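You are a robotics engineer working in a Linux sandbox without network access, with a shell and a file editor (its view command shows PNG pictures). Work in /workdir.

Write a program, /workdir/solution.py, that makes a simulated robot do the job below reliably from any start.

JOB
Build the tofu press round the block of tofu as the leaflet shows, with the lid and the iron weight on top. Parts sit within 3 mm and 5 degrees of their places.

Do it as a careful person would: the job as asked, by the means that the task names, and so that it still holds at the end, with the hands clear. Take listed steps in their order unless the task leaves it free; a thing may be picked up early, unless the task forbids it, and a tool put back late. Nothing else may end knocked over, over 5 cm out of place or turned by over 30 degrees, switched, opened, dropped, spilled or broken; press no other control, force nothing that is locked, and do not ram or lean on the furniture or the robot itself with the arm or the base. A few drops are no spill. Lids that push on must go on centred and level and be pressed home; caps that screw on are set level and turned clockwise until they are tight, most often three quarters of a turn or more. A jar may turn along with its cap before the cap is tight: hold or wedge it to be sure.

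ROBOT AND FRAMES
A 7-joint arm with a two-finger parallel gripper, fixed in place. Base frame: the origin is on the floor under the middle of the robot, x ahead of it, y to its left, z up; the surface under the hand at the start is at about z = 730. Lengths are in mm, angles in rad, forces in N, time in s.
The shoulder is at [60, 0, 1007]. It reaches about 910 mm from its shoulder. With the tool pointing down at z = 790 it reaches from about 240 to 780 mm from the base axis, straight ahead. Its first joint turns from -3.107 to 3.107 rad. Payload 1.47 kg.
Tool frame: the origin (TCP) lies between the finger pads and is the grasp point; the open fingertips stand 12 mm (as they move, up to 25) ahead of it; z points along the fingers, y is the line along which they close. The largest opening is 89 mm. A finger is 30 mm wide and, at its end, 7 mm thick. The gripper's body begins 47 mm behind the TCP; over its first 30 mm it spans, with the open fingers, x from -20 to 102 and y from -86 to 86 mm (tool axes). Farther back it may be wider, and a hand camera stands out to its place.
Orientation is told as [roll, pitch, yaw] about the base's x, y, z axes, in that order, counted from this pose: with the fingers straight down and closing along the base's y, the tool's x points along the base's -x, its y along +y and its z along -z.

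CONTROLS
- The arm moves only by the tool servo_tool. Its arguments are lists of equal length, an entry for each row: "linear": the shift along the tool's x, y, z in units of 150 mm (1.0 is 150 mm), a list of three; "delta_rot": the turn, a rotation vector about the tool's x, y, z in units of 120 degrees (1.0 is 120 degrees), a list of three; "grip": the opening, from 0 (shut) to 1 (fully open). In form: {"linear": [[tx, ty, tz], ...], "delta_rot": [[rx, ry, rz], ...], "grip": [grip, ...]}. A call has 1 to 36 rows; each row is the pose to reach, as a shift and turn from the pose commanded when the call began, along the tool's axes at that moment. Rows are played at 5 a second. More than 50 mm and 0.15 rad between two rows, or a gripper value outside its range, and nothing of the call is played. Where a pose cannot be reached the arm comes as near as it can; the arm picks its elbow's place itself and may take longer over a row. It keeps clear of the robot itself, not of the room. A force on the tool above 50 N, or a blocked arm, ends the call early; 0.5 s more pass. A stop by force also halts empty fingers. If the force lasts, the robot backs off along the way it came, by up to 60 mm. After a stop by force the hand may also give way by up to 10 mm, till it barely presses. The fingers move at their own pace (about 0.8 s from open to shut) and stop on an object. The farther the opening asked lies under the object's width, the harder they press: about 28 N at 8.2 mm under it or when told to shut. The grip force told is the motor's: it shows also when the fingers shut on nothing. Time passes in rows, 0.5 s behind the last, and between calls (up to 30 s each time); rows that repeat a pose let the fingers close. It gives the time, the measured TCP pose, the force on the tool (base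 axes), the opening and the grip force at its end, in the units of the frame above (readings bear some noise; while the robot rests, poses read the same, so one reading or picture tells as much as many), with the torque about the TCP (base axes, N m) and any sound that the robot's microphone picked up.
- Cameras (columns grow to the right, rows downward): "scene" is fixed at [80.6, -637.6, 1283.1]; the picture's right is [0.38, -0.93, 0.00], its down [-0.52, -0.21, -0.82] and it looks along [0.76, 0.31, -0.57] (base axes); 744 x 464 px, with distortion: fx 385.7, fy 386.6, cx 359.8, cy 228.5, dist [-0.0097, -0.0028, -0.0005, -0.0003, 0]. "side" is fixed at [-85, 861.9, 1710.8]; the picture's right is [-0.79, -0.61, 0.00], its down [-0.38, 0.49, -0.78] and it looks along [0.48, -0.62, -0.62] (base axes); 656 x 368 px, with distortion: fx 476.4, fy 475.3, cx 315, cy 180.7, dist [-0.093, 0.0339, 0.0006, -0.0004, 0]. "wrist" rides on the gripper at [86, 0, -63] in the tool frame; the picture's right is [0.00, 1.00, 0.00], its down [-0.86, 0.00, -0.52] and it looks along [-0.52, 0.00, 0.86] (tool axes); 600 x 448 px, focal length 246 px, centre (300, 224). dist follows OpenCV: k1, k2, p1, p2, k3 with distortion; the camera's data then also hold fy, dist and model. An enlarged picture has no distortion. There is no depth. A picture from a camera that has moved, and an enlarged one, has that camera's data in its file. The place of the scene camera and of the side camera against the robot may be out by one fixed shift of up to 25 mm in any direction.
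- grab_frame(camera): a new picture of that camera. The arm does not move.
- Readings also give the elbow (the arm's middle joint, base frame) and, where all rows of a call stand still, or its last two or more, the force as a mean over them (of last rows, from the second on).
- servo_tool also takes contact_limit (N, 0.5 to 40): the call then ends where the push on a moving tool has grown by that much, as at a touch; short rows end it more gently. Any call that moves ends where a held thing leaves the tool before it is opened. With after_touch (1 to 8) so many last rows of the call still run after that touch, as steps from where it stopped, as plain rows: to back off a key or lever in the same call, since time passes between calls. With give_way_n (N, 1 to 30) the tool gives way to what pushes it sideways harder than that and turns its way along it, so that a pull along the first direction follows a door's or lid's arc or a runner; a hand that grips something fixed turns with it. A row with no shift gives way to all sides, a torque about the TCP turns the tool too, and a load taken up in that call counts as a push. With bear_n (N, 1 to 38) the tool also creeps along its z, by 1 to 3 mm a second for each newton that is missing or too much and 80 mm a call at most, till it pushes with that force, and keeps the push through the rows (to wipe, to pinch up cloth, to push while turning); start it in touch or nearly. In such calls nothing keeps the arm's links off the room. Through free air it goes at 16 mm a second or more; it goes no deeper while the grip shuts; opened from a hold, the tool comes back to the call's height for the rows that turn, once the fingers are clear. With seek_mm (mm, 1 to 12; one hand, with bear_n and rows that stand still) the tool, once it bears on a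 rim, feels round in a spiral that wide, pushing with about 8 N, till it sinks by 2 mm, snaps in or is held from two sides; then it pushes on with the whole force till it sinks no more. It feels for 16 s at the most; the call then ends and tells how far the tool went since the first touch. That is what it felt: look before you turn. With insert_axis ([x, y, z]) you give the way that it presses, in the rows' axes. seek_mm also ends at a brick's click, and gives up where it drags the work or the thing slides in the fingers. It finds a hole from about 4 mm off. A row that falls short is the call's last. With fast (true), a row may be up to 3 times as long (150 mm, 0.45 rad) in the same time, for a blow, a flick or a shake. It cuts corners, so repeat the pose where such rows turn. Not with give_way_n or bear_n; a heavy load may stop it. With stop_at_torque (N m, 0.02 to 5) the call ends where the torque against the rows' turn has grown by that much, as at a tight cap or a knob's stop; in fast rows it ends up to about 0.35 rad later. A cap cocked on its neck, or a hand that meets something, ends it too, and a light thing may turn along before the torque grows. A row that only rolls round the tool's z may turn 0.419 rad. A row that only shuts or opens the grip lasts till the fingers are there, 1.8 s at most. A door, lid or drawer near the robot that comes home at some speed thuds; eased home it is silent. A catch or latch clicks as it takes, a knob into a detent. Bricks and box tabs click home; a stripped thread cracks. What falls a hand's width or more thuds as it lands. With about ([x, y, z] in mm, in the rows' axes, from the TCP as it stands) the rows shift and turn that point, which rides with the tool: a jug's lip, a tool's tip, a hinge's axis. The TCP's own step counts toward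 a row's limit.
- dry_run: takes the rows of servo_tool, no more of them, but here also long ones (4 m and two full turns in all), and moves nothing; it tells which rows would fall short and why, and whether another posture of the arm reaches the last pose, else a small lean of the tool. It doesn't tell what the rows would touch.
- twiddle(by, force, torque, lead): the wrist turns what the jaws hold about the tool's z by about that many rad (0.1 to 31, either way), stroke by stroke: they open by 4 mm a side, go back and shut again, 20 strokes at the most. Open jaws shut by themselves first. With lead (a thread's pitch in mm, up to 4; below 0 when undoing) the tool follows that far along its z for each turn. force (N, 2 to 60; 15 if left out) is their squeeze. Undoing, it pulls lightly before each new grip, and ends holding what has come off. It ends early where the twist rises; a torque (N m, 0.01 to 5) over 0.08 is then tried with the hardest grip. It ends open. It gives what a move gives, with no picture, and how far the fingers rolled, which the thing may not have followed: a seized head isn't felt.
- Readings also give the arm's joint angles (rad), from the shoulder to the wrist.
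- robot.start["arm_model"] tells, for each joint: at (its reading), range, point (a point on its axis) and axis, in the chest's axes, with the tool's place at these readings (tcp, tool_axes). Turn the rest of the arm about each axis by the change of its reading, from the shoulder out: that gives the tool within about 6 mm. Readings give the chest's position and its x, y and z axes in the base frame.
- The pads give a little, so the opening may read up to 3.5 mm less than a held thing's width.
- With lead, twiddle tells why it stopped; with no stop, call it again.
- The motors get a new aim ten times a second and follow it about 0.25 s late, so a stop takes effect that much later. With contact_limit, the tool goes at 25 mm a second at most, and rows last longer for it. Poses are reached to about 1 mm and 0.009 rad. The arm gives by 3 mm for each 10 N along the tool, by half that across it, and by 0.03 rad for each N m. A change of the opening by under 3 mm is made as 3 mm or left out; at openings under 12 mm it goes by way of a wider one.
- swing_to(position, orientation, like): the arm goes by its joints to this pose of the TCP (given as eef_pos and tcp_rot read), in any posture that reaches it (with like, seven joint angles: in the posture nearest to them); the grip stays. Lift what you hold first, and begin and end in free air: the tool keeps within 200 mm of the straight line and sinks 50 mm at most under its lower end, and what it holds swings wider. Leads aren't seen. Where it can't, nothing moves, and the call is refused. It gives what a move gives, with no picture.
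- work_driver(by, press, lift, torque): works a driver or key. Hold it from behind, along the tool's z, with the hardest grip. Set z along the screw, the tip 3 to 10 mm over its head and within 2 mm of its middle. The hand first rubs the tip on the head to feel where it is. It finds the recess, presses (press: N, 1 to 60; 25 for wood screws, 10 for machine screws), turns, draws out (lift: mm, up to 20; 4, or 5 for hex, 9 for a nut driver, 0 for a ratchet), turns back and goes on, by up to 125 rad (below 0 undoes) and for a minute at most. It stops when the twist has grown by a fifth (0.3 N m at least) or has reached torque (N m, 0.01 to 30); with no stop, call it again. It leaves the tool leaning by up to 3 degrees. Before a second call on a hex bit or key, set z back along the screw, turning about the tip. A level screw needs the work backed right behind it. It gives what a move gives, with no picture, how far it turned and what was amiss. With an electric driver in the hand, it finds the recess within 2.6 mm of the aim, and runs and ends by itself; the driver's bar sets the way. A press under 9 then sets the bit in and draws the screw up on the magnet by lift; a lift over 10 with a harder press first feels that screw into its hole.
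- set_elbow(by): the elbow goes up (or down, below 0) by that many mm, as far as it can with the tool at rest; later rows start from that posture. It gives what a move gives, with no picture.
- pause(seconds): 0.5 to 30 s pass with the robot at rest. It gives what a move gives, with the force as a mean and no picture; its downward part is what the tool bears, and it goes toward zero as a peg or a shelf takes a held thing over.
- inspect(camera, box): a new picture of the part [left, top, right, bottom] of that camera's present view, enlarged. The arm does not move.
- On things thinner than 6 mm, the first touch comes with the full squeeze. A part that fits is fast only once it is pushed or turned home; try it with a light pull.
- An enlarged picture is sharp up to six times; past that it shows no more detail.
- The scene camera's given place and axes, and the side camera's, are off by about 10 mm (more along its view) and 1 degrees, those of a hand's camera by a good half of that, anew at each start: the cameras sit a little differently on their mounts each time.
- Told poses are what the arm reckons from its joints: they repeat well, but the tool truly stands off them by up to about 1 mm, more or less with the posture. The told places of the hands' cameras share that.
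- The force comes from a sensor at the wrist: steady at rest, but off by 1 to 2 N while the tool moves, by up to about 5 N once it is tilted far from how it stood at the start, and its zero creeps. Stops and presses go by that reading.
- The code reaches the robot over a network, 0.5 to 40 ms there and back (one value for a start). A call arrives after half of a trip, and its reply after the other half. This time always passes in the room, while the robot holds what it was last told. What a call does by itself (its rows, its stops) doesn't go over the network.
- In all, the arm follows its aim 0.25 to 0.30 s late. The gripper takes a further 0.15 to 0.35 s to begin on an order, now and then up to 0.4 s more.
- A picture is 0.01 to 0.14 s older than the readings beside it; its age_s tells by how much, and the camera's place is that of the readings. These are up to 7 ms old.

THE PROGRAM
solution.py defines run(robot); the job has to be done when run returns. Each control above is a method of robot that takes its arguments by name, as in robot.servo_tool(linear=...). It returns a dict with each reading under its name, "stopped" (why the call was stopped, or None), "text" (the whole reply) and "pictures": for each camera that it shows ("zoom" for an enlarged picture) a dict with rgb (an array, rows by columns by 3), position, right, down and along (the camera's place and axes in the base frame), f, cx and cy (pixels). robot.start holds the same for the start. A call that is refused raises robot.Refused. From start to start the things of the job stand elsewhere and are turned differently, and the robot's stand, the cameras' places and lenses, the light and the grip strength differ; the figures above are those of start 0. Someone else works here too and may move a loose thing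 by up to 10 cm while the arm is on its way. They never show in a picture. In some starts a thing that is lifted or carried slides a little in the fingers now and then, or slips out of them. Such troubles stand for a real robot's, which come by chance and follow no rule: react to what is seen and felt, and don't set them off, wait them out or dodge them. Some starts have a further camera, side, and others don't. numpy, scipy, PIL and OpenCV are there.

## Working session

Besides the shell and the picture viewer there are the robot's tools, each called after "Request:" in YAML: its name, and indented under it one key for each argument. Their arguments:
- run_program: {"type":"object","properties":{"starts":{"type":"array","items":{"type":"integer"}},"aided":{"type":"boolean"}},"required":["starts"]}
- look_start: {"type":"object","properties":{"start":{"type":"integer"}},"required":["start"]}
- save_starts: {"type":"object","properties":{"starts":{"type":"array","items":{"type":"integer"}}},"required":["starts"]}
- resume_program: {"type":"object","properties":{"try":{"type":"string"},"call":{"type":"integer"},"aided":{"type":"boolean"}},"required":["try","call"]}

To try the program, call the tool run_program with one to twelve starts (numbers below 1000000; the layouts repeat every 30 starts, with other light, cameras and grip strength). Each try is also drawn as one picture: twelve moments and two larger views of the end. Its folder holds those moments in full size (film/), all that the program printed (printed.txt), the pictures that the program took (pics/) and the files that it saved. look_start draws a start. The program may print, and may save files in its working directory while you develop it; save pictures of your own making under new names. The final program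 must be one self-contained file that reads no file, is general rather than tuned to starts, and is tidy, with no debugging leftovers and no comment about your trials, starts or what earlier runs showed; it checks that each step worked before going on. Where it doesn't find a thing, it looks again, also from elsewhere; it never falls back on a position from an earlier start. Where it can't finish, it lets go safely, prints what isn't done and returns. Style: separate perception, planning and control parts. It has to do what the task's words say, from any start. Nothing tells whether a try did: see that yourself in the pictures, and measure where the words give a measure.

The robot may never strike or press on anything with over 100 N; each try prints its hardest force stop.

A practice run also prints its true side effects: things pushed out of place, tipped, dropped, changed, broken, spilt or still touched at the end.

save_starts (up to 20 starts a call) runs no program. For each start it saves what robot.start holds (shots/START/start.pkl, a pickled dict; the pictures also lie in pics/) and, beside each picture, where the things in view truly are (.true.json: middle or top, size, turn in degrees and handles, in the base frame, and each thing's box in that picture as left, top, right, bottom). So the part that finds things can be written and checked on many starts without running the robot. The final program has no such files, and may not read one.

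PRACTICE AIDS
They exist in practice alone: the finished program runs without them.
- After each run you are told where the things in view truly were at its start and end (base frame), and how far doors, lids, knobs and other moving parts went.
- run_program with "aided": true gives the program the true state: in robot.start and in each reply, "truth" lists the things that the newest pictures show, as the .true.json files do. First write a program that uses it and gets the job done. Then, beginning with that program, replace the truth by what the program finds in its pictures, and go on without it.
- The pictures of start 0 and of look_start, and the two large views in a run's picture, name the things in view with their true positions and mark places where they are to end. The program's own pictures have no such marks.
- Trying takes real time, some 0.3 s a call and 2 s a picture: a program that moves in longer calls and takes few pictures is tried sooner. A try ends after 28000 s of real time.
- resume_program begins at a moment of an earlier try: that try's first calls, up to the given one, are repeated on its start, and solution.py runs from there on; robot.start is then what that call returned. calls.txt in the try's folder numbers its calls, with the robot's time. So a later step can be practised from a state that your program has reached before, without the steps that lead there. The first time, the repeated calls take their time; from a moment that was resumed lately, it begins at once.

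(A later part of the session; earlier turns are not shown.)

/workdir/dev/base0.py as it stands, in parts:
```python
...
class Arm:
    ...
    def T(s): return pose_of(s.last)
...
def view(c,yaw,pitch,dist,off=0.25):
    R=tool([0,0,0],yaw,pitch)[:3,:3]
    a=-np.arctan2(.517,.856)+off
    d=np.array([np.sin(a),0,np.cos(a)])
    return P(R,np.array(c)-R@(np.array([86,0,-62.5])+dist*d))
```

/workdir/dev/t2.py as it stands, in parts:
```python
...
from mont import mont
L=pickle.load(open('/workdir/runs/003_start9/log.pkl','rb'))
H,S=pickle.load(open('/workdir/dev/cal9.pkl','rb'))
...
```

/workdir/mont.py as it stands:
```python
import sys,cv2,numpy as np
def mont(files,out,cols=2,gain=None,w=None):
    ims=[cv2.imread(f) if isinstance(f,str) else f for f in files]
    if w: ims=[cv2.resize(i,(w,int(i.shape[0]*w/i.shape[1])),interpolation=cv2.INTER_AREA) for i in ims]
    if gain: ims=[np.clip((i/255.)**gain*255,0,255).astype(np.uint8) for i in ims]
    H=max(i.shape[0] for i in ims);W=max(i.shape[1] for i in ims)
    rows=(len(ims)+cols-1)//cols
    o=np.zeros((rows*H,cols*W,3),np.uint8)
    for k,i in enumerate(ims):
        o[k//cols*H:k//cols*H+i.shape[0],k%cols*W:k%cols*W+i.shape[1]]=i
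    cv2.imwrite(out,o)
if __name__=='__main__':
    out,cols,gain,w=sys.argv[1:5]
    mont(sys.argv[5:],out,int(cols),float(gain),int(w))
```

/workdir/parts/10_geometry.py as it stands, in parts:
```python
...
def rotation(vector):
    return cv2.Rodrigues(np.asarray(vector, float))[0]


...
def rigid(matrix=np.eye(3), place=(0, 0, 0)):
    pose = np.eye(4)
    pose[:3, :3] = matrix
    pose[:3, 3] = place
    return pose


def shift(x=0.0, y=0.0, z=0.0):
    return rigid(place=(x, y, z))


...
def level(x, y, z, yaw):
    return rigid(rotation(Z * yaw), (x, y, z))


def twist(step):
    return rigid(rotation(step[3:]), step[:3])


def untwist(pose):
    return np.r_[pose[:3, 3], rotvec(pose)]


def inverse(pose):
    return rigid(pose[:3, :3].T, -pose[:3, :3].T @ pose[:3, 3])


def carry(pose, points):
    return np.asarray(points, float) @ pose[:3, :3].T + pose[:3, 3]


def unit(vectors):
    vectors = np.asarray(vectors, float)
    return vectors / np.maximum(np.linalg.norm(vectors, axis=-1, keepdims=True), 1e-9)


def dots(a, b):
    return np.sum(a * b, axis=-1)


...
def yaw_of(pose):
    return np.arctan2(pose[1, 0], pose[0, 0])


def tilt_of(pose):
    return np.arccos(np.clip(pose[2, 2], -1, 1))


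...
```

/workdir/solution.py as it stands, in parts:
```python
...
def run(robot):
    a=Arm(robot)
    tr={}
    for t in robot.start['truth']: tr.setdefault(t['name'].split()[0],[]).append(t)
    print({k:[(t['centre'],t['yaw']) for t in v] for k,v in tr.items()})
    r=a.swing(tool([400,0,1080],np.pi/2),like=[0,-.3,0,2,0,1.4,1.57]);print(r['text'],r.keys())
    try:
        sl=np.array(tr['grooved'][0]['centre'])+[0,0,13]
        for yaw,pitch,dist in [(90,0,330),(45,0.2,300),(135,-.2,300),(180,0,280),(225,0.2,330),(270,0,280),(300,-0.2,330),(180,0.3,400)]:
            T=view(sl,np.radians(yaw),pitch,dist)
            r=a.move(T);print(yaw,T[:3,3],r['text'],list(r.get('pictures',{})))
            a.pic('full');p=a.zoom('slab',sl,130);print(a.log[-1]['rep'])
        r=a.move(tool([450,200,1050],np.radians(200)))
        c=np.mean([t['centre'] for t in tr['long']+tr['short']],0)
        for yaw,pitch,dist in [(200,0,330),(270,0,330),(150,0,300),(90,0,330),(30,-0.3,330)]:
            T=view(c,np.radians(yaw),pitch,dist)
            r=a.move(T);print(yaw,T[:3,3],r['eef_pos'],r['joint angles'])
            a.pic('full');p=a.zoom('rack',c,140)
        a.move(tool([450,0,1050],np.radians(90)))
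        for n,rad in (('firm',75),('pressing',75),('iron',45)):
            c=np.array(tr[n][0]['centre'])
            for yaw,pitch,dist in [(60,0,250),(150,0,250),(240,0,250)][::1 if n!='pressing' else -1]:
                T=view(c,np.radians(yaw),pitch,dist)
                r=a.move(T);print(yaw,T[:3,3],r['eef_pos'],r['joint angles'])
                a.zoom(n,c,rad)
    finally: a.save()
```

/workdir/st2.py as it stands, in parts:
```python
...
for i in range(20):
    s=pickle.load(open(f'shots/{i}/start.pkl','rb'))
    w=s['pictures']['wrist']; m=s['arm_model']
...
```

View /workdir/pics/a.png

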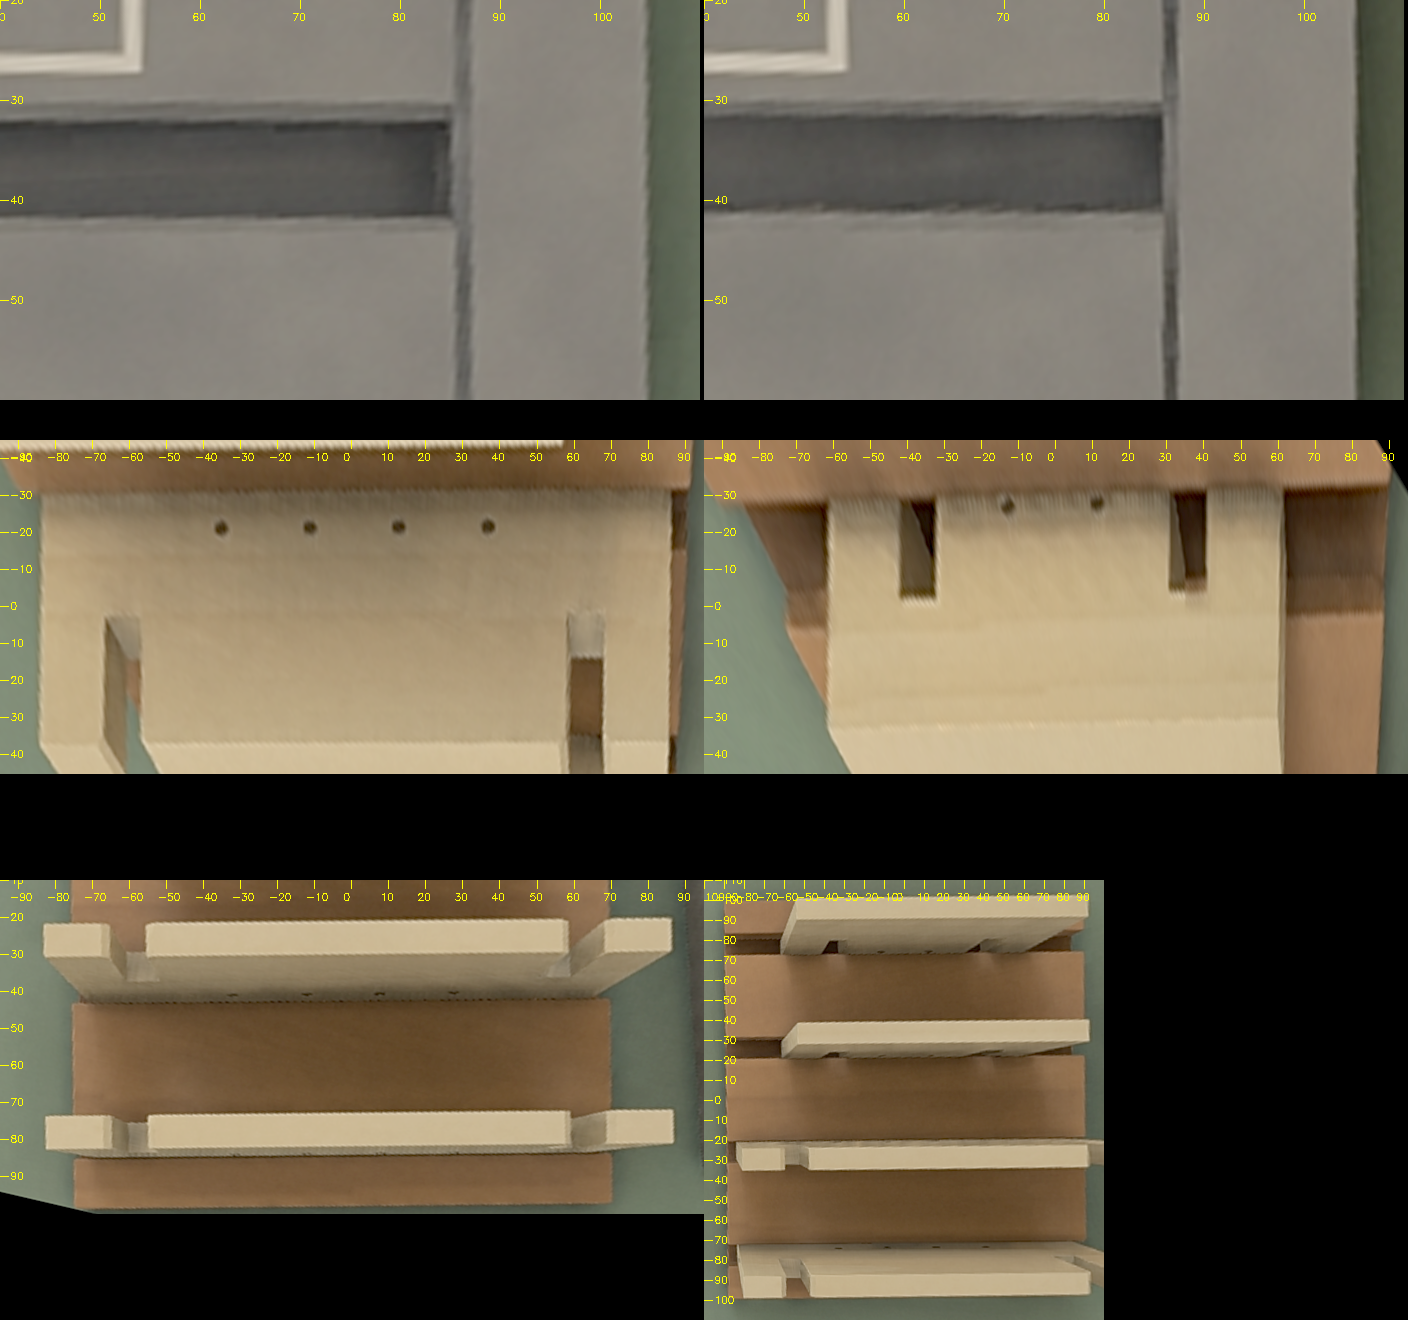

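```bash
cd /workdir; cat > parts/20_models.py <<'E'

# =============================================================================
# Part models: the edges that a camera can see, and the solids that hide them
# =============================================================================

FULL_OPENING = 88.8
THICKNESS = 9.0
GROOVE_Y, GROOVE_DEPTH, SLOT_X = 36.5, 8.0, 62.5
SLAB_HEIGHT, TOFU_HEIGHT, LID_THICKNESS, RING_HEIGHT = 26.0, 48.0, 10.0, 30.0
PEG_RADIUS, PEG_HEIGHT, RING_RADIUS = 8.0, 60.0, 28.0
RACK_FLOOR = 8.0
NONE = np.zeros(3)


class Shape:
    """A rigid part. Its origin is the middle of its top face, x is its long way.

    Each edge sample has a place, a tangent, the normals of the two faces that
    meet there, a rounding radius, the direction of its brighter side, and a
    weight for when it is an outline and for when both faces show.
    """

    def __init__(self, name, length, width, height, tone=0):
        self.name = name
        self.size = np.array([length, width, height], float)
        self.tone = tone
        self.samples = np.zeros((0, 18))
        self.solids = []

    def add(self, points, tangents, first, second, radius, bright, outline, crease):
        count = len(points)
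        columns = [np.broadcast_to(c, (count, 3)) for c in (points, tangents, first, second, bright)]
        columns += [np.full((count, 1), c) for c in (radius, outline, crease)]
        self.samples = np.vstack([self.samples, np.hstack(columns)])

    def line(self, a, b, first, second, radius=0.0, bright=NONE, outline=1.0, crease=0.0, spacing=4.0):
        a, b = np.array(a, float), np.array(b, float)
        count = max(2, round(np.linalg.norm(b - a) / spacing))
        points = a + np.outer((np.arange(count) + 0.5) / count, b - a)
        self.add(points, unit(b - a), first, second, radius, bright, outline, crease)

    def mark(self, a, b, bright, weight=1.0, spacing=4.0):
        self.line(a, b, Z, Z, bright=bright, crease=weight, spacing=spacing)

    def rim(self, radius, z, face, outward=1, bright=0, outline=1.0, crease=0.0, spacing=3.0):
        angles = np.linspace(0, 2 * np.pi, round(2 * np.pi * radius / spacing), endpoint=False)
        radial = np.c_[np.cos(angles), np.sin(angles), 0 * angles]
        self.add(radial * radius + Z * z, np.cross(Z, radial), face, radial * outward,
                 0.0, radial * bright, outline, crease)

    def barrel(self, radius, low, high, weight=1.0):
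        for sx, sy in itertools.product((-1, 1), repeat=2):
            self.line(Z * low, Z * high, X * sx, Y * sy, radius, outline=weight)

    def solid(self, low, high):
        low, high = np.array(low, float), np.array(high, float)
        self.solids.append(((low + high) / 2, (high - low) / 2))

    def block(self, radius, crease=0.0, foot=1.0):
        """The twelve edges and the solid of the part's bounding box."""
        half, middle = self.size / 2, -Z * self.size[2] / 2
        axes = np.eye(3)
        for i, j, k in ((0, 1, 2), (1, 0, 2), (2, 0, 1)):
            for sj, sk in itertools.product((-1, 1), repeat=2):
                centre = middle + axes[j] * sj * (half[j] - radius) + axes[k] * sk * (half[k] - radius)
                run = axes[i] * (half[i] - radius - 1)
                at_foot = k == 2 and sk < 0
                self.line(centre - run, centre + run, axes[j] * sj, axes[k] * sk, radius,
                          outline=foot if at_foot else 1.0, crease=crease)
        self.solid(middle - half, middle + half)
        return self

    def boxes(self, pose, grow=0.0):
        return [(pose @ shift(*centre), half + grow) for centre, half in self.solids]


def make_slab():
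    slab = Shape("slab", 210, 140, SLAB_HEIGHT).block(radius=2.0, foot=0.3)
    slab.samples[:, 16] *= 0.3
    for s in (-1, 1):
        for inner in (-1, 1):
            slab.mark((-50, s * 26 + inner, 0), (50, s * 26 + inner, 0), -Y * inner)
            slab.mark((s * 53 + inner, -23, 0), (s * 53 + inner, 23, 0), -X * inner, spacing=2.5)
            wall = s * GROOVE_Y + inner * 4.8
            slab.mark((-83, wall, -1.2), (83, wall, -1.2), Y * inner, 0.5)
        for y in (-GROOVE_Y, GROOVE_Y):
            slab.mark((s * 85.3, y - 3.5, -1.2), (s * 85.3, y + 3.5, -1.2), X * s, 0.5, spacing=2.0)
    return slab


def make_board(name, length, height, slot_x, slots_up):
    board = Shape(name, length, THICKNESS, height, tone=1)
    end, face, depth = length / 2, THICKNESS / 2, 35.0
    near, far, mouth = slot_x - 4.8, slot_x + 4.8, 1.2
    spans = [(-end, -far - mouth), (-near + mouth, near - mouth), (far + mouth, end)]
    tops = spans if slots_up else [(-end, end)]
    feet = [(-end, end)] if slots_up else spans
    slot_low, slot_high = (-depth, 0.0) if slots_up else (-height, depth - height)
    for s in (-1, 1):
        y = s * face
        for a, b in tops:
            board.line((a + 1, y, 0), (b - 1, y, 0), Z, Y * s, crease=0.6)
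            x = b if s > 0 else a
            board.line((x, 1 - face, 0), (x, face - 1, 0), Z, X * s, crease=0.6, spacing=1.0)
        for a, b in feet:
            board.line((a + 1, y, -height), (b - 1, y, -height), -Z, Y * s)
        board.line((s * end, 1 - face, -height), (s * end, face - 1, -height), -Z, X * s, spacing=1.0)
        for e in (-1, 1):
            board.line((e * end, y, -1), (e * end, y, 1 - height), X * e, Y * s, crease=0.3)
            for x, side in ((near, e), (far, -e)):
                board.line((e * x, y, slot_low + 2), (e * x, y, slot_high - 2), X * side, Y * s, crease=0.3)
    for a, b in ((-end, -far), (-near, near), (far, end)):
        board.solid((a, -face, -height), (b, face, 0))
    board.solid((-end, -face, -height if slots_up else slot_high), (end, face, slot_low if slots_up else 0))
    return board


def make_lid():
    lid = Shape("lid", 113, 61, LID_THICKNESS, tone=1).block(radius=1.5, crease=0.0, foot=0.5)
    lid.barrel(PEG_RADIUS, 3, PEG_HEIGHT - 4, 0.5)
    lid.rim(PEG_RADIUS, PEG_HEIGHT - 2.5, Z, outline=0.5, crease=0.3, spacing=2.0)
    lid.rim(PEG_RADIUS - 2.5, PEG_HEIGHT, Z, outline=0.5, crease=0.3, spacing=2.0)
    lid.solid((-PEG_RADIUS + 1, -PEG_RADIUS + 1, 0), (PEG_RADIUS - 1, PEG_RADIUS - 1, PEG_HEIGHT - 2.5))
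    return lid


def make_ring():
    ring = Shape("ring weight", 2 * RING_RADIUS, 2 * RING_RADIUS, RING_HEIGHT, tone=-1)
    ring.rim(RING_RADIUS, -1.0, Z, crease=0.3)
    ring.rim(RING_RADIUS, 1.0 - RING_HEIGHT, -Z, outline=0.4)
    ring.barrel(RING_RADIUS, 2 - RING_HEIGHT, -2, 0.6)
    ring.rim(11.5, 0.0, Z, outward=-1, bright=1, outline=0.3, crease=0.3)
    ring.solid((-20, -20, -RING_HEIGHT), (20, 20, 0))
    return ring


def make_rack():
    rack = Shape("rack", 180, 200, 20).block(radius=0.5, foot=0.5)
    return rack


SLAB = make_slab()
TOFU = Shape("tofu", 110, 56, TOFU_HEIGHT, tone=1).block(radius=3.0, foot=0.7)
LONG = make_board("long board", 170, 78, SLOT_X, slots_up=True)
SHORT = make_board("short board", 122, 70, GROOVE_Y, slots_up=False)
LID = make_lid()
RING = make_ring()
RACK = make_rack()
PLATE = Shape("plate", 160, 100, 9).block(radius=2.0)


def fingertip(opening):
    """How far the fingertips stand ahead of the TCP: they swing on 55 mm links."""
    return np.sqrt(55.0 ** 2 - (35.5 - (FULL_OPENING - opening) / 2) ** 2) - 30.0


def finger_boxes(tool, opening, grow=0.0):
    tip, boxes = fingertip(opening), []
    for s in (-1, 1):
        for near, far, thick in ((tip, tip - 14, 7.0), (tip - 14, tip - 42, 14.0), (tip - 42, tip - 90, 34.0)):
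            centre = (0, s * (opening + thick) / 2, (near + far) / 2)
            boxes.append((tool @ shift(*centre), np.array([15, thick / 2, (near - far) / 2]) + grow))
    return boxes

E
cat > parts/30_fit.py <<'E'

# =============================================================================
# Perception: fitting part models to the edges in hand camera pictures
# =============================================================================

NOMINAL_MOUNT = rigid(rotation(Z * deg(90)) @ rotation(X * deg(-31.13)), (86.2, 0.0, -62.5))
FIXED = 1e-5


class View:
    """A picture of the hand camera with the tool pose that it was taken from."""

    def __init__(self, picture, opening):
        axes = np.array([picture[k] for k in ("right", "down", "along")]).T
        told = rigid(Rotation.from_matrix(axes).as_matrix(), picture["position"])
        self.tool = told @ inverse(NOMINAL_MOUNT)
        self.opening = opening
        self.f = picture["f"]
        self.centre = np.array([picture["cx"], picture["cy"]]) - 0.5
        self.rgb = np.asarray(picture["rgb"])
        self.size = np.array(self.rgb.shape[1::-1])
        self.blurs = {}

    def blurred(self, sigma):
        if sigma not in self.blurs:
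            self.blurs[sigma] = cv2.GaussianBlur(self.rgb.astype(np.float32), (0, 0), sigma)
        return self.blurs[sigma]

    def project(self, mount, points):
        """Pixels and depths of points of the base frame."""
        local = carry(inverse(self.tool @ mount), points)
        depth = np.maximum(local[..., 2], 1e-3)
        return local[..., :2] / depth[..., None] * self.f + self.centre, depth

    def inside(self, pixels, margin=2):
        return np.all((pixels >= margin) & (pixels <= self.size - 1 - margin), axis=-1)

    def colours(self, pixels, sigma):
        grid = np.clip(pixels, -10, 5000).astype(np.float32)
        return cv2.remap(self.blurred(sigma), grid[..., 0], grid[..., 1], cv2.INTER_LINEAR,
                         borderMode=cv2.BORDER_REPLICATE)


def hidden(points, eye, boxes):
    """Which points lie behind one of the boxes, as seen from the eye."""
    result = np.zeros(len(points), bool)
    for pose, half in boxes:
        local = (points - pose[:3, 3]) @ pose[:3, :3]
        ray = (eye - pose[:3, 3]) @ pose[:3, :3] - local
        ray[np.abs(ray) < 1e-9] = 1e-9
        a, b = (-half - local) / ray, (half - local) / ray
        enter, leave = np.minimum(a, b).max(1), np.maximum(a, b).min(1)
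        result |= (enter < leave) & (leave > 0) & (enter < 1)
    return result


class Edges:
    """The samples of a shape that show in a view, and the picture's edges near each."""

    STEPS = 14
    CHOICES = 3

    def __init__(self, view, mount, shape, pose, blockers):
        self.view = view
        eye = (view.tool @ mount)[:3, 3]
        point, tangent, first, second, bright = (shape.samples[:, i:i + 3] for i in range(0, 15, 3))
        radius, as_outline, as_crease = shape.samples[:, 15:].T
        sight = unit(carry(inverse(pose), eye) - point)
        facing_a, facing_b = dots(first, sight), dots(second, sight)
        outline = (facing_a > 0) != (facing_b > 0)
        crease = np.minimum(facing_a, facing_b) > 0.08
        weight = outline * as_outline + crease * as_crease
        across = unit(np.cross(tangent, sight))
        across *= np.where(dots(across, first + second) < 0, -1, 1)[:, None]
        point = point + across * radius[:, None]
        bright = bright - across * (shape.tone * (outline & ~bright.any(1)))[:, None]

        world = carry(pose, point)
        pixels, depth = view.project(mount, world)
        keep = (weight > 0) & (depth > 20) & view.inside(pixels, 4) & (np.abs(dots(tangent, sight)) < 0.97)
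        boxes = shape.boxes(pose, -1.3) + finger_boxes(view.tool, view.opening, 2.0) + list(blockers)
        keep[keep] = ~hidden(world[keep], eye, boxes)

        self.points, self.weight, self.pixels = point[keep], weight[keep], pixels[keep]
        self.scale = depth[keep] / view.f
        along = unit(view.project(mount, carry(pose, (point + 0.1 * tangent)[keep]))[0] - self.pixels)
        self.along, self.normal = along, along[:, ::-1] * (1, -1)
        lit = view.project(mount, carry(pose, (point + 0.1 * bright)[keep]))[0] - self.pixels
        self.polarity = np.sign(dots(lit, self.normal)) * bright[keep].any(1)

    def __len__(self):
        return len(self.points)

    def search(self, reach):
        """Finds the strongest picture edges within reach (mm) across each sample."""
        span = np.maximum(reach / self.scale, 4.0)
        pace = span / self.STEPS
        sigma = min((0.8, 1.3, 2.0, 3.0), key=lambda s: abs(s - np.median(pace)))
        ticks = np.arange(-self.STEPS - 1, self.STEPS + 2)
        line = self.pixels[:, None] + self.normal[:, None] * (pace[:, None] * ticks)[..., None]
        side = self.along[:, None] * 2.0 * sigma
        profile = sum(self.view.colours(line + side * k, sigma) for k in (-1, 0, 1)) / 3
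        slope = np.gradient(profile, axis=1) * (2.5 * np.hypot(sigma, 0.7) / pace)[:, None, None]
        contrast = np.linalg.norm(slope, axis=2) / (np.linalg.norm(profile, axis=2).mean(1, keepdims=True) + 25)
        wrong_way = slope[..., 0] * self.polarity[:, None] < 0
        contrast = np.where(wrong_way, 0.15 * contrast, contrast)
        before, here, after = contrast[:, :-2], contrast[:, 1:-1], contrast[:, 2:]
        peak = (here > before) & (here >= after) & self.view.inside(line[:, 1:-1])
        nudge = 0.5 * (before - after) / np.minimum(before - 2 * here + after, -1e-9)
        best = np.argsort(-here * peak, axis=1)[:, :self.CHOICES]
        strength = np.take_along_axis(here * peak, best, 1)
        self.offsets = np.take_along_axis(ticks[1:-1] + np.clip(nudge, -1, 1), best, 1) * pace[:, None]
        self.trust = strength ** 2 / (strength ** 2 + 0.06 ** 2) * np.sqrt(strength / (strength[:, :1] + 1e-9))

    def misses(self, mount, pose, tolerance):
        """For each sample, the distance (mm) to its likeliest edge and how well that fits."""
        moved = dots(self.view.project(mount, carry(pose, self.points))[0] - self.pixels, self.normal)
        miss = (self.offsets - moved[:, None]) * self.scale[:, None]
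        spread = np.maximum(tolerance, 0.8 * self.scale)[:, None]
        support = self.trust / (1 + (miss / spread) ** 2) ** 2
        best = np.argmax(support, axis=1)[:, None]
        return np.take_along_axis(miss, best, 1)[:, 0], np.take_along_axis(support, best, 1)[:, 0]

    def jacobian(self, mount, pose):
        """How the samples move across their edges (mm) with the part's and the mount's twist."""
        relative = inverse(self.view.tool @ mount) @ pose
        local = carry(relative, self.points)
        push = np.c_[self.normal, -dots(self.normal, local[:, :2]) / local[:, 2]]
        own = push @ relative[:3, :3]
        return np.c_[own, np.cross(self.points, own), -push, -np.cross(local, push)]


class Fit:
    """A fitted pose. Its score is the share of the visible edges that were found."""

    def __init__(self, pose, mount, score, seen):
        self.pose, self.mount, self.score, self.seen = pose, mount, score, seen


def fit_shape(shape, guess, views, mount, freedom, blockers=(), reaches=(6, 3, 1.5, 1.5),
              mount_freedom=(FIXED,) * 6, anchor=None):
    """Refines a pose, and the camera mount if that is free, until model and pictures agree.

    Freedoms are the standard deviations of the twists about the anchor (or the guess).
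    """
    stiffness = 1 / np.r_[freedom, mount_freedom] ** 2
    anchor = guess if anchor is None else anchor
    pose, first_mount, found = guess, mount, []
    for reach in reaches:
        found = [e for e in (Edges(v, mount, shape, pose, blockers) for v in views) if len(e) >= 6]
        if not found:
            return Fit(guess, first_mount, 0.0, 0.0)
        for edges in found:
            edges.search(reach)
        for tolerance in (0.7 * reach, 0.45 * reach, 0.3 * reach):
            strain = np.r_[untwist(inverse(anchor) @ pose), untwist(inverse(first_mount) @ mount)]
            normal, pull = np.diag(stiffness), -stiffness * strain
            for edges in found:
                miss, support = edges.misses(mount, pose, tolerance)
                noise = 0.2 ** 2 + (0.4 * edges.scale) ** 2 + (0.15 * tolerance) ** 2
                jacobian = edges.jacobian(mount, pose)
                weighted = jacobian.T * (0.25 * edges.weight * support / noise)
                normal += weighted @ jacobian
                pull += weighted @ miss
            step = np.linalg.solve(normal, pull)
            pose, mount = pose @ twist(step[:6]), mount @ twist(step[6:])
    seen = sum(e.weight.sum() for e in found)
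    score = sum(e.weight @ e.misses(mount, pose, 1.2)[1] for e in found) / seen
    return Fit(pose, mount, score, seen)

E
cat > dev/lib.py <<'E'
import glob,pickle,sys,time
for _f in sorted(glob.glob('/workdir/parts/[1-6]*.py')): exec(compile(open(_f).read(),_f,'exec'))
from mont import mont
np.set_printoptions(precision=3,suppress=True,linewidth=200)
def draw(view,mount,items,blockers=(),k=1,gam=.7):
    im=cv2.resize((255*(view.rgb[...,::-1]/255.)**gam).astype(np.uint8),None,fx=k,fy=k,interpolation=cv2.INTER_CUBIC)
    for shape,pose in items:
        e=Edges(view,mount,shape,pose,blockers)
        if len(e)<1: continue
        e.search(1.5);m,s=e.misses(mount,pose,1.2)
        for p,q in zip(e.pixels,s):
            cv2.circle(im,tuple(np.round(((p+.5)*k-.5)*16).astype(int).tolist()),16,(255,0,0) if q>.5 else (0,0,255),-1,cv2.LINE_AA,4)
    return im
def show(T): return '[%.2f %.2f %.2f] yaw %.2f tilt %.2f'%(*T[:3,3],np.degrees(yaw_of(T)),np.degrees(tilt_of(T)))
def edge_stats(shape,pose,views,mount,blockers=()):
    """mean outward miss per straight edge group"""
    out={}
    for v in views:
        e=Edges(v,mount,shape,pose,blockers)
        if len(e)<6: continue
        e.search(2);m,s=e.misses(mount,pose,1.0);J=e.jacobian(mount,pose)[:,:3]
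        for p,mm,ss,j in zip(e.points,m,s,J):
            if ss<.2: continue
            i=np.argmin(np.linalg.norm(shape.samples[:,:3]-p,axis=1));t=abs(shape.samples[i,3:6]);q=abs(shape.samples[i,:3])
            if max(t)>.99999 and shape is not RING and np.hypot(*q[:2])>12:
                ax=int(np.argmax(t));key=tuple('*' if a==ax else round(float(q[a]),1) for a in range(3));d=np.sign(p)*(np.arange(3)!=ax)*[1,1,0]
            else: key=('r',round(float(np.hypot(*q[:2])),1),round(float(q[2]),1) if t[2]<.5 else '*');d=p*[1,1,0]
            out.setdefault(key,[]).append(mm*np.sign(j@d))
    for k,v in sorted(out.items(),key=str): print('   ',k,len(v),'%.2f +- %.2f'%(np.median(v),np.std(v)))
E
cat > dev/t3.py <<'E'
exec(open('/workdir/dev/lib.py').read())
L=pickle.load(open('/workdir/runs/003_start9/log.pkl','rb'))
V=lambda t:[View(l['pic'],88.8) for l in L if l['tag']==t]
t0=time.time()
f=fit_shape(SLAB,level(551,76,756,deg(-88)),V('slab'),NOMINAL_MOUNT,[20,20,2,FIXED,FIXED,.1],reaches=(16,12,8,5,3,1.5,1.5),mount_freedom=[5,5,5,.01,.01,.01])
M=f.mount;print(time.time()-t0,show(f.pose),f.score,f.seen,untwist(inverse(NOMINAL_MOUNT)@M))
edge_stats(SLAB,f.pose,V('slab'),M)
ims=[draw(V('slab')[1],M,[(SLAB,f.pose)])]
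for v in V('slab'):
    g=fit_shape(SLAB,f.pose,[v],M,[5,5,5,.02,.02,.02]);print(untwist(inverse(f.pose)@g.pose)*[1,1,1,57,57,57],round(g.score,2))
K=level(517,302,750,deg(-84))
g=fit_shape(RACK,K,V('rack'),M,[9,9,1,FIXED,FIXED,.1]);print('rack',show(g.pose),g.score);K=g.pose
B=[(SHORT,K@shift(0,-78,58)),(SHORT,K@shift(0,-26,58)),(LONG,K@shift(0,26,66)),(LONG,K@shift(0,78,66))]
for i,(s,p) in enumerate(B):
    bl=RACK.boxes(K,1)+[b for j,(s2,p2) in enumerate(B) if j!=i for b in s2.boxes(p2,1)]
    g=fit_shape(s,p,V('rack'),M,[5,2,1,.02,FIXED,.02],bl,reaches=(4,2,1.5));print(s.name,show(g.pose),g.score,untwist(inverse(K)@g.pose))
    if i in(0,2):edge_stats(s,g.pose,V('rack'),M,bl)
    if i==2: ims+=[draw(V('rack')[k],M,[(s,g.pose)],bl) for k in(0,4)]
for s,t,p,fr in((TOFU,'firm',level(434,-103,783,deg(-39)),[9,9,5,.1,.1,.1]),(LID,'pressing',level(725,-76,740,deg(-146)),[9,9,1,FIXED,FIXED,.1]),(RING,'iron',level(684,-316,760,0),[9,9,1,FIXED,FIXED,FIXED])):
    g=fit_shape(s,p,V(t),M,fr,reaches=(8,5,3,1.5,1.5));print(s.name,show(g.pose),g.score);edge_stats(s,g.pose,V(t),M)
    ims.append(draw(V(t)[0],M,[(s,g.pose)]))
mont(ims,'pics/a.png',3)
E
python3 dev/t3.py
```

```text
0.47286438941955566 [550.87 75.27 755.65] yaw -87.31 tilt 0.00 0.9094886030543243 2470.7699999999995 [ 0.413  4.155 -5.735  0.006 -0.014 -0.003]
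    ('*', 25.0, 0.0) 400 0.19 +- 0.17
    ('*', 27.0, 0.0) 400 -0.01 +- 0.17
    ('*', 31.7, 1.2) 638 -0.30 +- 0.25
    ('*', 41.3, 1.2) 672 -0.10 +- 0.20
    ('*', 68.0, 2.0) 656 0.12 +- 0.20
    ('*', 68.0, 24.0) 117 -0.35 +- 0.27
    (103.0, '*', 2.0) 452 0.06 +- 0.19
    (103.0, '*', 24.0) 50 -0.55 +- 0.19
    (103.0, 68.0, '*') 29 -0.54 +- 0.39
    (52.0, '*', 0.0) 288 0.10 +- 0.18
    (54.0, '*', 0.0) 288 -0.07 +- 0.16
    (85.3, '*', 1.2) 128 -0.06 +- 0.29
[ 0.163  0.037 -0.155  0.286 -0.075 -0.041] 0.93
[-0.067  0.051  0.128 -0.026 -0.18   0.044] 0.93
[-0.263 -0.295 -0.356  0.028  0.249 -0.14 ] 0.93
[ 0.111  0.15  -0.238  0.111  0.095  0.004] 0.92
[-0.021 -0.253  0.003 -0.082 -0.     0.023] 0.96
[-0.196  0.027  0.16  -0.224 -0.102 -0.01 ] 0.93
[-0.187  0.049  0.03  -0.038 -0.223 -0.077] 0.91
[ 0.168  0.051 -0.12   0.101 -0.031  0.027] 0.94
rack [516.16 301.09 748.23] yaw -84.05 tilt 0.00 0.5973988810369334
short board [438.75 292.92 806.90] yaw -84.03 tilt 0.08 0.8529151912905565 [  0.098 -77.843  58.678  -0.001   0.      0.   ]
    ('*', 4.5, 0.0) 240 -0.04 +- 0.16
    ('r', 11.0, 0.0) 20 -0.00 +- 0.16
    ('r', 4.9, 0.0) 20 -0.04 +- 0.16
    ('r', 7.5, 0.0) 20 -0.01 +- 0.14
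    (31.7, 4.5, '*') 41 -0.05 +- 0.24
    (41.3, 4.5, '*') 35 0.11 +- 0.35
    (61.0, '*', 0.0) 63 -0.12 +- 0.27
    (61.0, 4.5, '*') 127 -0.16 +- 0.32
short board [490.32 298.31 806.93] yaw -83.97 tilt 0.12 0.8866492831995252 [  0.086 -25.987  58.7    -0.002   0.      0.001]
long board [541.93 303.99 814.73] yaw -83.94 tilt 0.04 0.7725667192252156 [-0.208 25.929 66.508  0.001 -0.     0.002]
    ('*', 4.5, 0.0) 270 0.02 +- 0.30
    ('r', 10.9, 0.0) 18 0.06 +- 0.26
    ('r', 4.9, 0.0) 18 0.04 +- 0.27
    ('r', 7.5, 0.0) 18 -0.00 +- 0.27
    (56.5, '*', 0.0) 50 0.04 +- 0.37
    (57.7, 4.5, '*') 35 -0.34 +- 0.41
    (67.3, 4.5, '*') 75 -0.13 +- 0.35
    (68.5, '*', 0.0) 42 0.35 +- 0.66
    (85.0, '*', 0.0) 56 -0.14 +- 0.39
    (85.0, 4.5, '*') 111 -0.25 +- 0.30
long board [593.59 309.45 814.69] yaw -83.99 tilt 0.03 0.7958313685949686 [-0.282 77.875 66.464 -0.001 -0.     0.001]
tofu [431.14 -104.13 782.51] yaw -38.26 tilt 5.24 0.9329345500859697
    ('*', 25.0, 3.0) 104 -0.08 +- 0.12
    ('*', 25.0, 45.0) 52 -0.14 +- 0.05
    (52.0, '*', 3.0) 60 -0.08 +- 0.32
    (52.0, '*', 45.0) 12 -0.36 +- 0.03
    (52.0, 25.0, '*') 35 -0.20 +- 0.14
lid [724.48 -77.15 741.08] yaw -145.85 tilt 0.00 0.7547307691226623
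    ('*', 29.0, 1.5) 81 0.13 +- 0.09
    ('*', 29.0, 8.5) 81 -0.24 +- 0.21
    ('r', 0.0, '*') 31 0.56 +- 0.55
    ('r', 5.5, 60.0) 29 0.35 +- 0.36
    ('r', 8.0, 57.5) 29 0.56 +- 0.28
    (55.0, '*', 1.5) 56 -0.09 +- 0.08
    (55.0, '*', 8.5) 28 -0.31 +- 0.10
    (55.0, 29.0, '*') 6 -0.30 +- 0.08
ring weight [683.05 -317.34 759.34] yaw 0.00 tilt 0.00 0.7993275043176343
    ('r', 11.5, 0.0) 55 0.34 +- 0.39
    ('r', 28.0, 1.0) 175 -0.15 +- 0.34
    ('r', 28.0, 29.0) 68 -0.26 +- 0.33
```

View /workdir/pics/a.png

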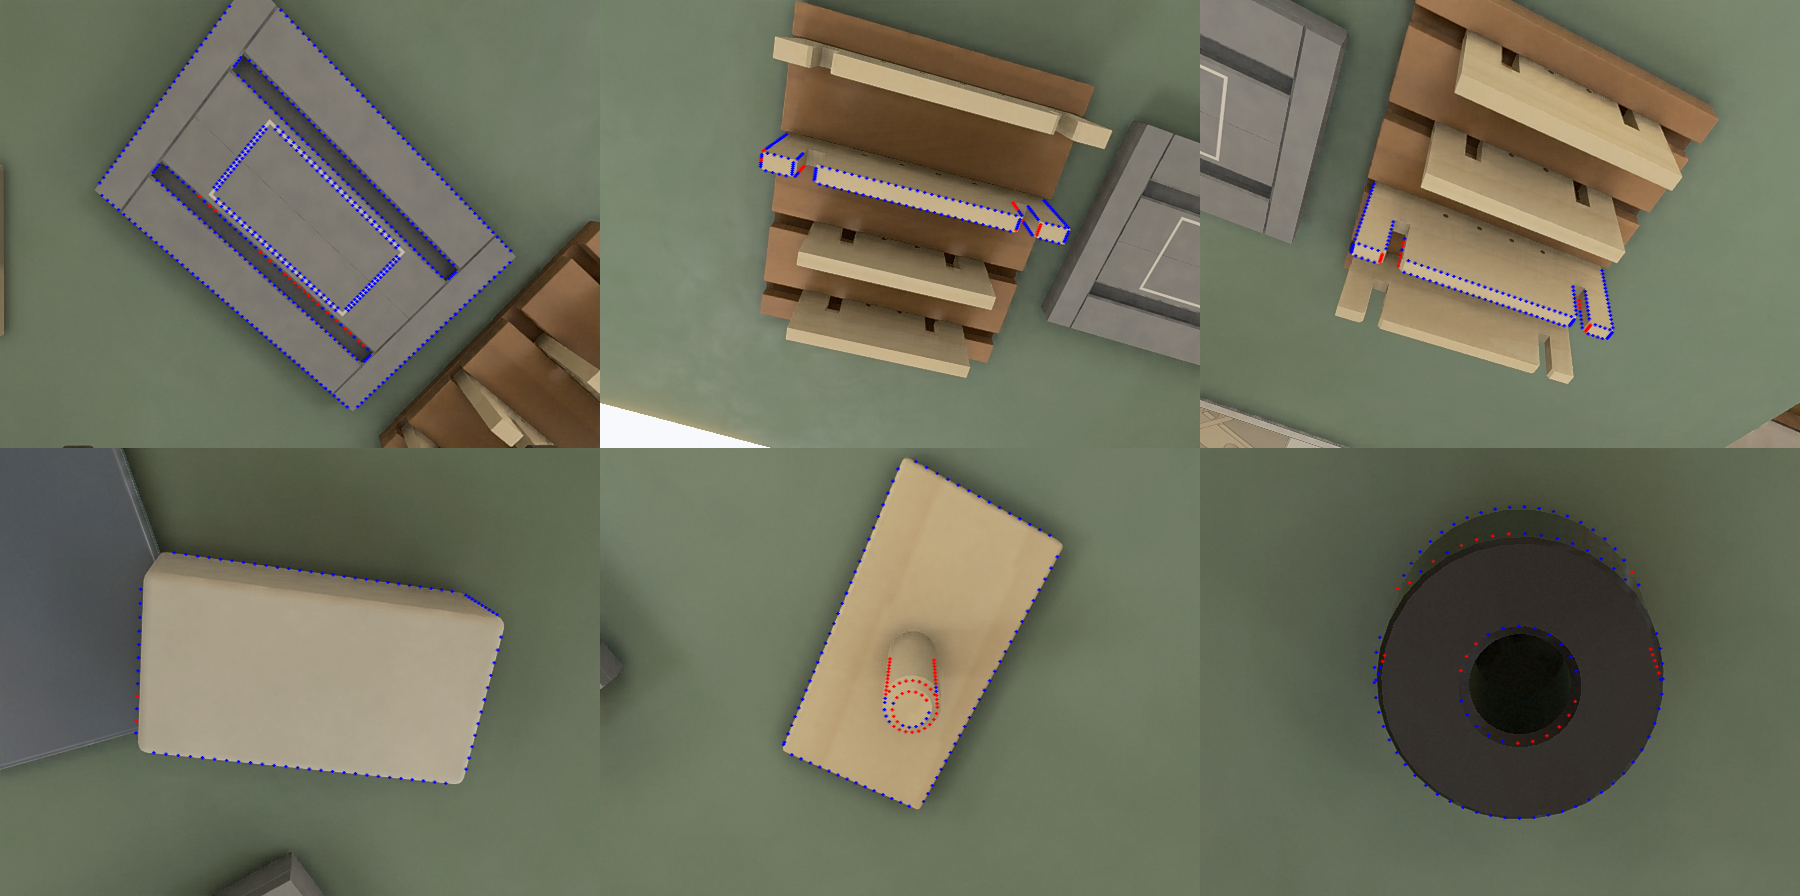

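```bash
cd /workdir; cat > dev/t4.py <<'E'
exec(open('/workdir/dev/lib.py').read())
ims=[]
for i in (0,1,2,3,5,7,9,13,16,18,19,15):
    s=pickle.load(open(f'shots/{i}/start.pkl','rb'))
    out=[]
    for cam in('wrist','side'):
        p=s['pictures'][cam]
        xs=np.arange(1100,600,-2.);ys=np.arange(450,-450,-2.)
        G=np.stack(np.meshgrid(ys,xs)[::-1]+(np.full((len(xs),len(ys)),730.),),-1).reshape(-1,3)
        R=np.array([p['right'],p['down'],p['along']]);K=np.array([[p['f'],0,p['cx']],[0,p.get('fy',p['f']),p['cy']],[0,0,1]])
        uv=cv2.projectPoints((G-p['position'])@R.T,np.zeros(3),np.zeros(3),K,np.array(p.get('dist',[0]*5),float))[0].reshape(len(xs),len(ys),2).astype(np.float32)
        im=cv2.remap(p['rgb'],uv[...,0],uv[...,1],1)[...,::-1].copy();im=(255*(im/255.)**.7).astype(np.uint8)
        for x in(700,800,900,1000): cv2.line(im,(0,(1100-x)//2),(450,(1100-x)//2),(0,255,255),1)
        for y in(-200,0,200): cv2.line(im,((450-y)//2,0),((450-y)//2,250),(0,255,255),1)
        cv2.putText(im,str(i),(5,20),0,.7,(255,0,255),2)
        out.append(im)
    ims.append(out[1])
mont(ims,'pics/a.png',4)
E
python3 dev/t4.py
```

```text
(no output)
```

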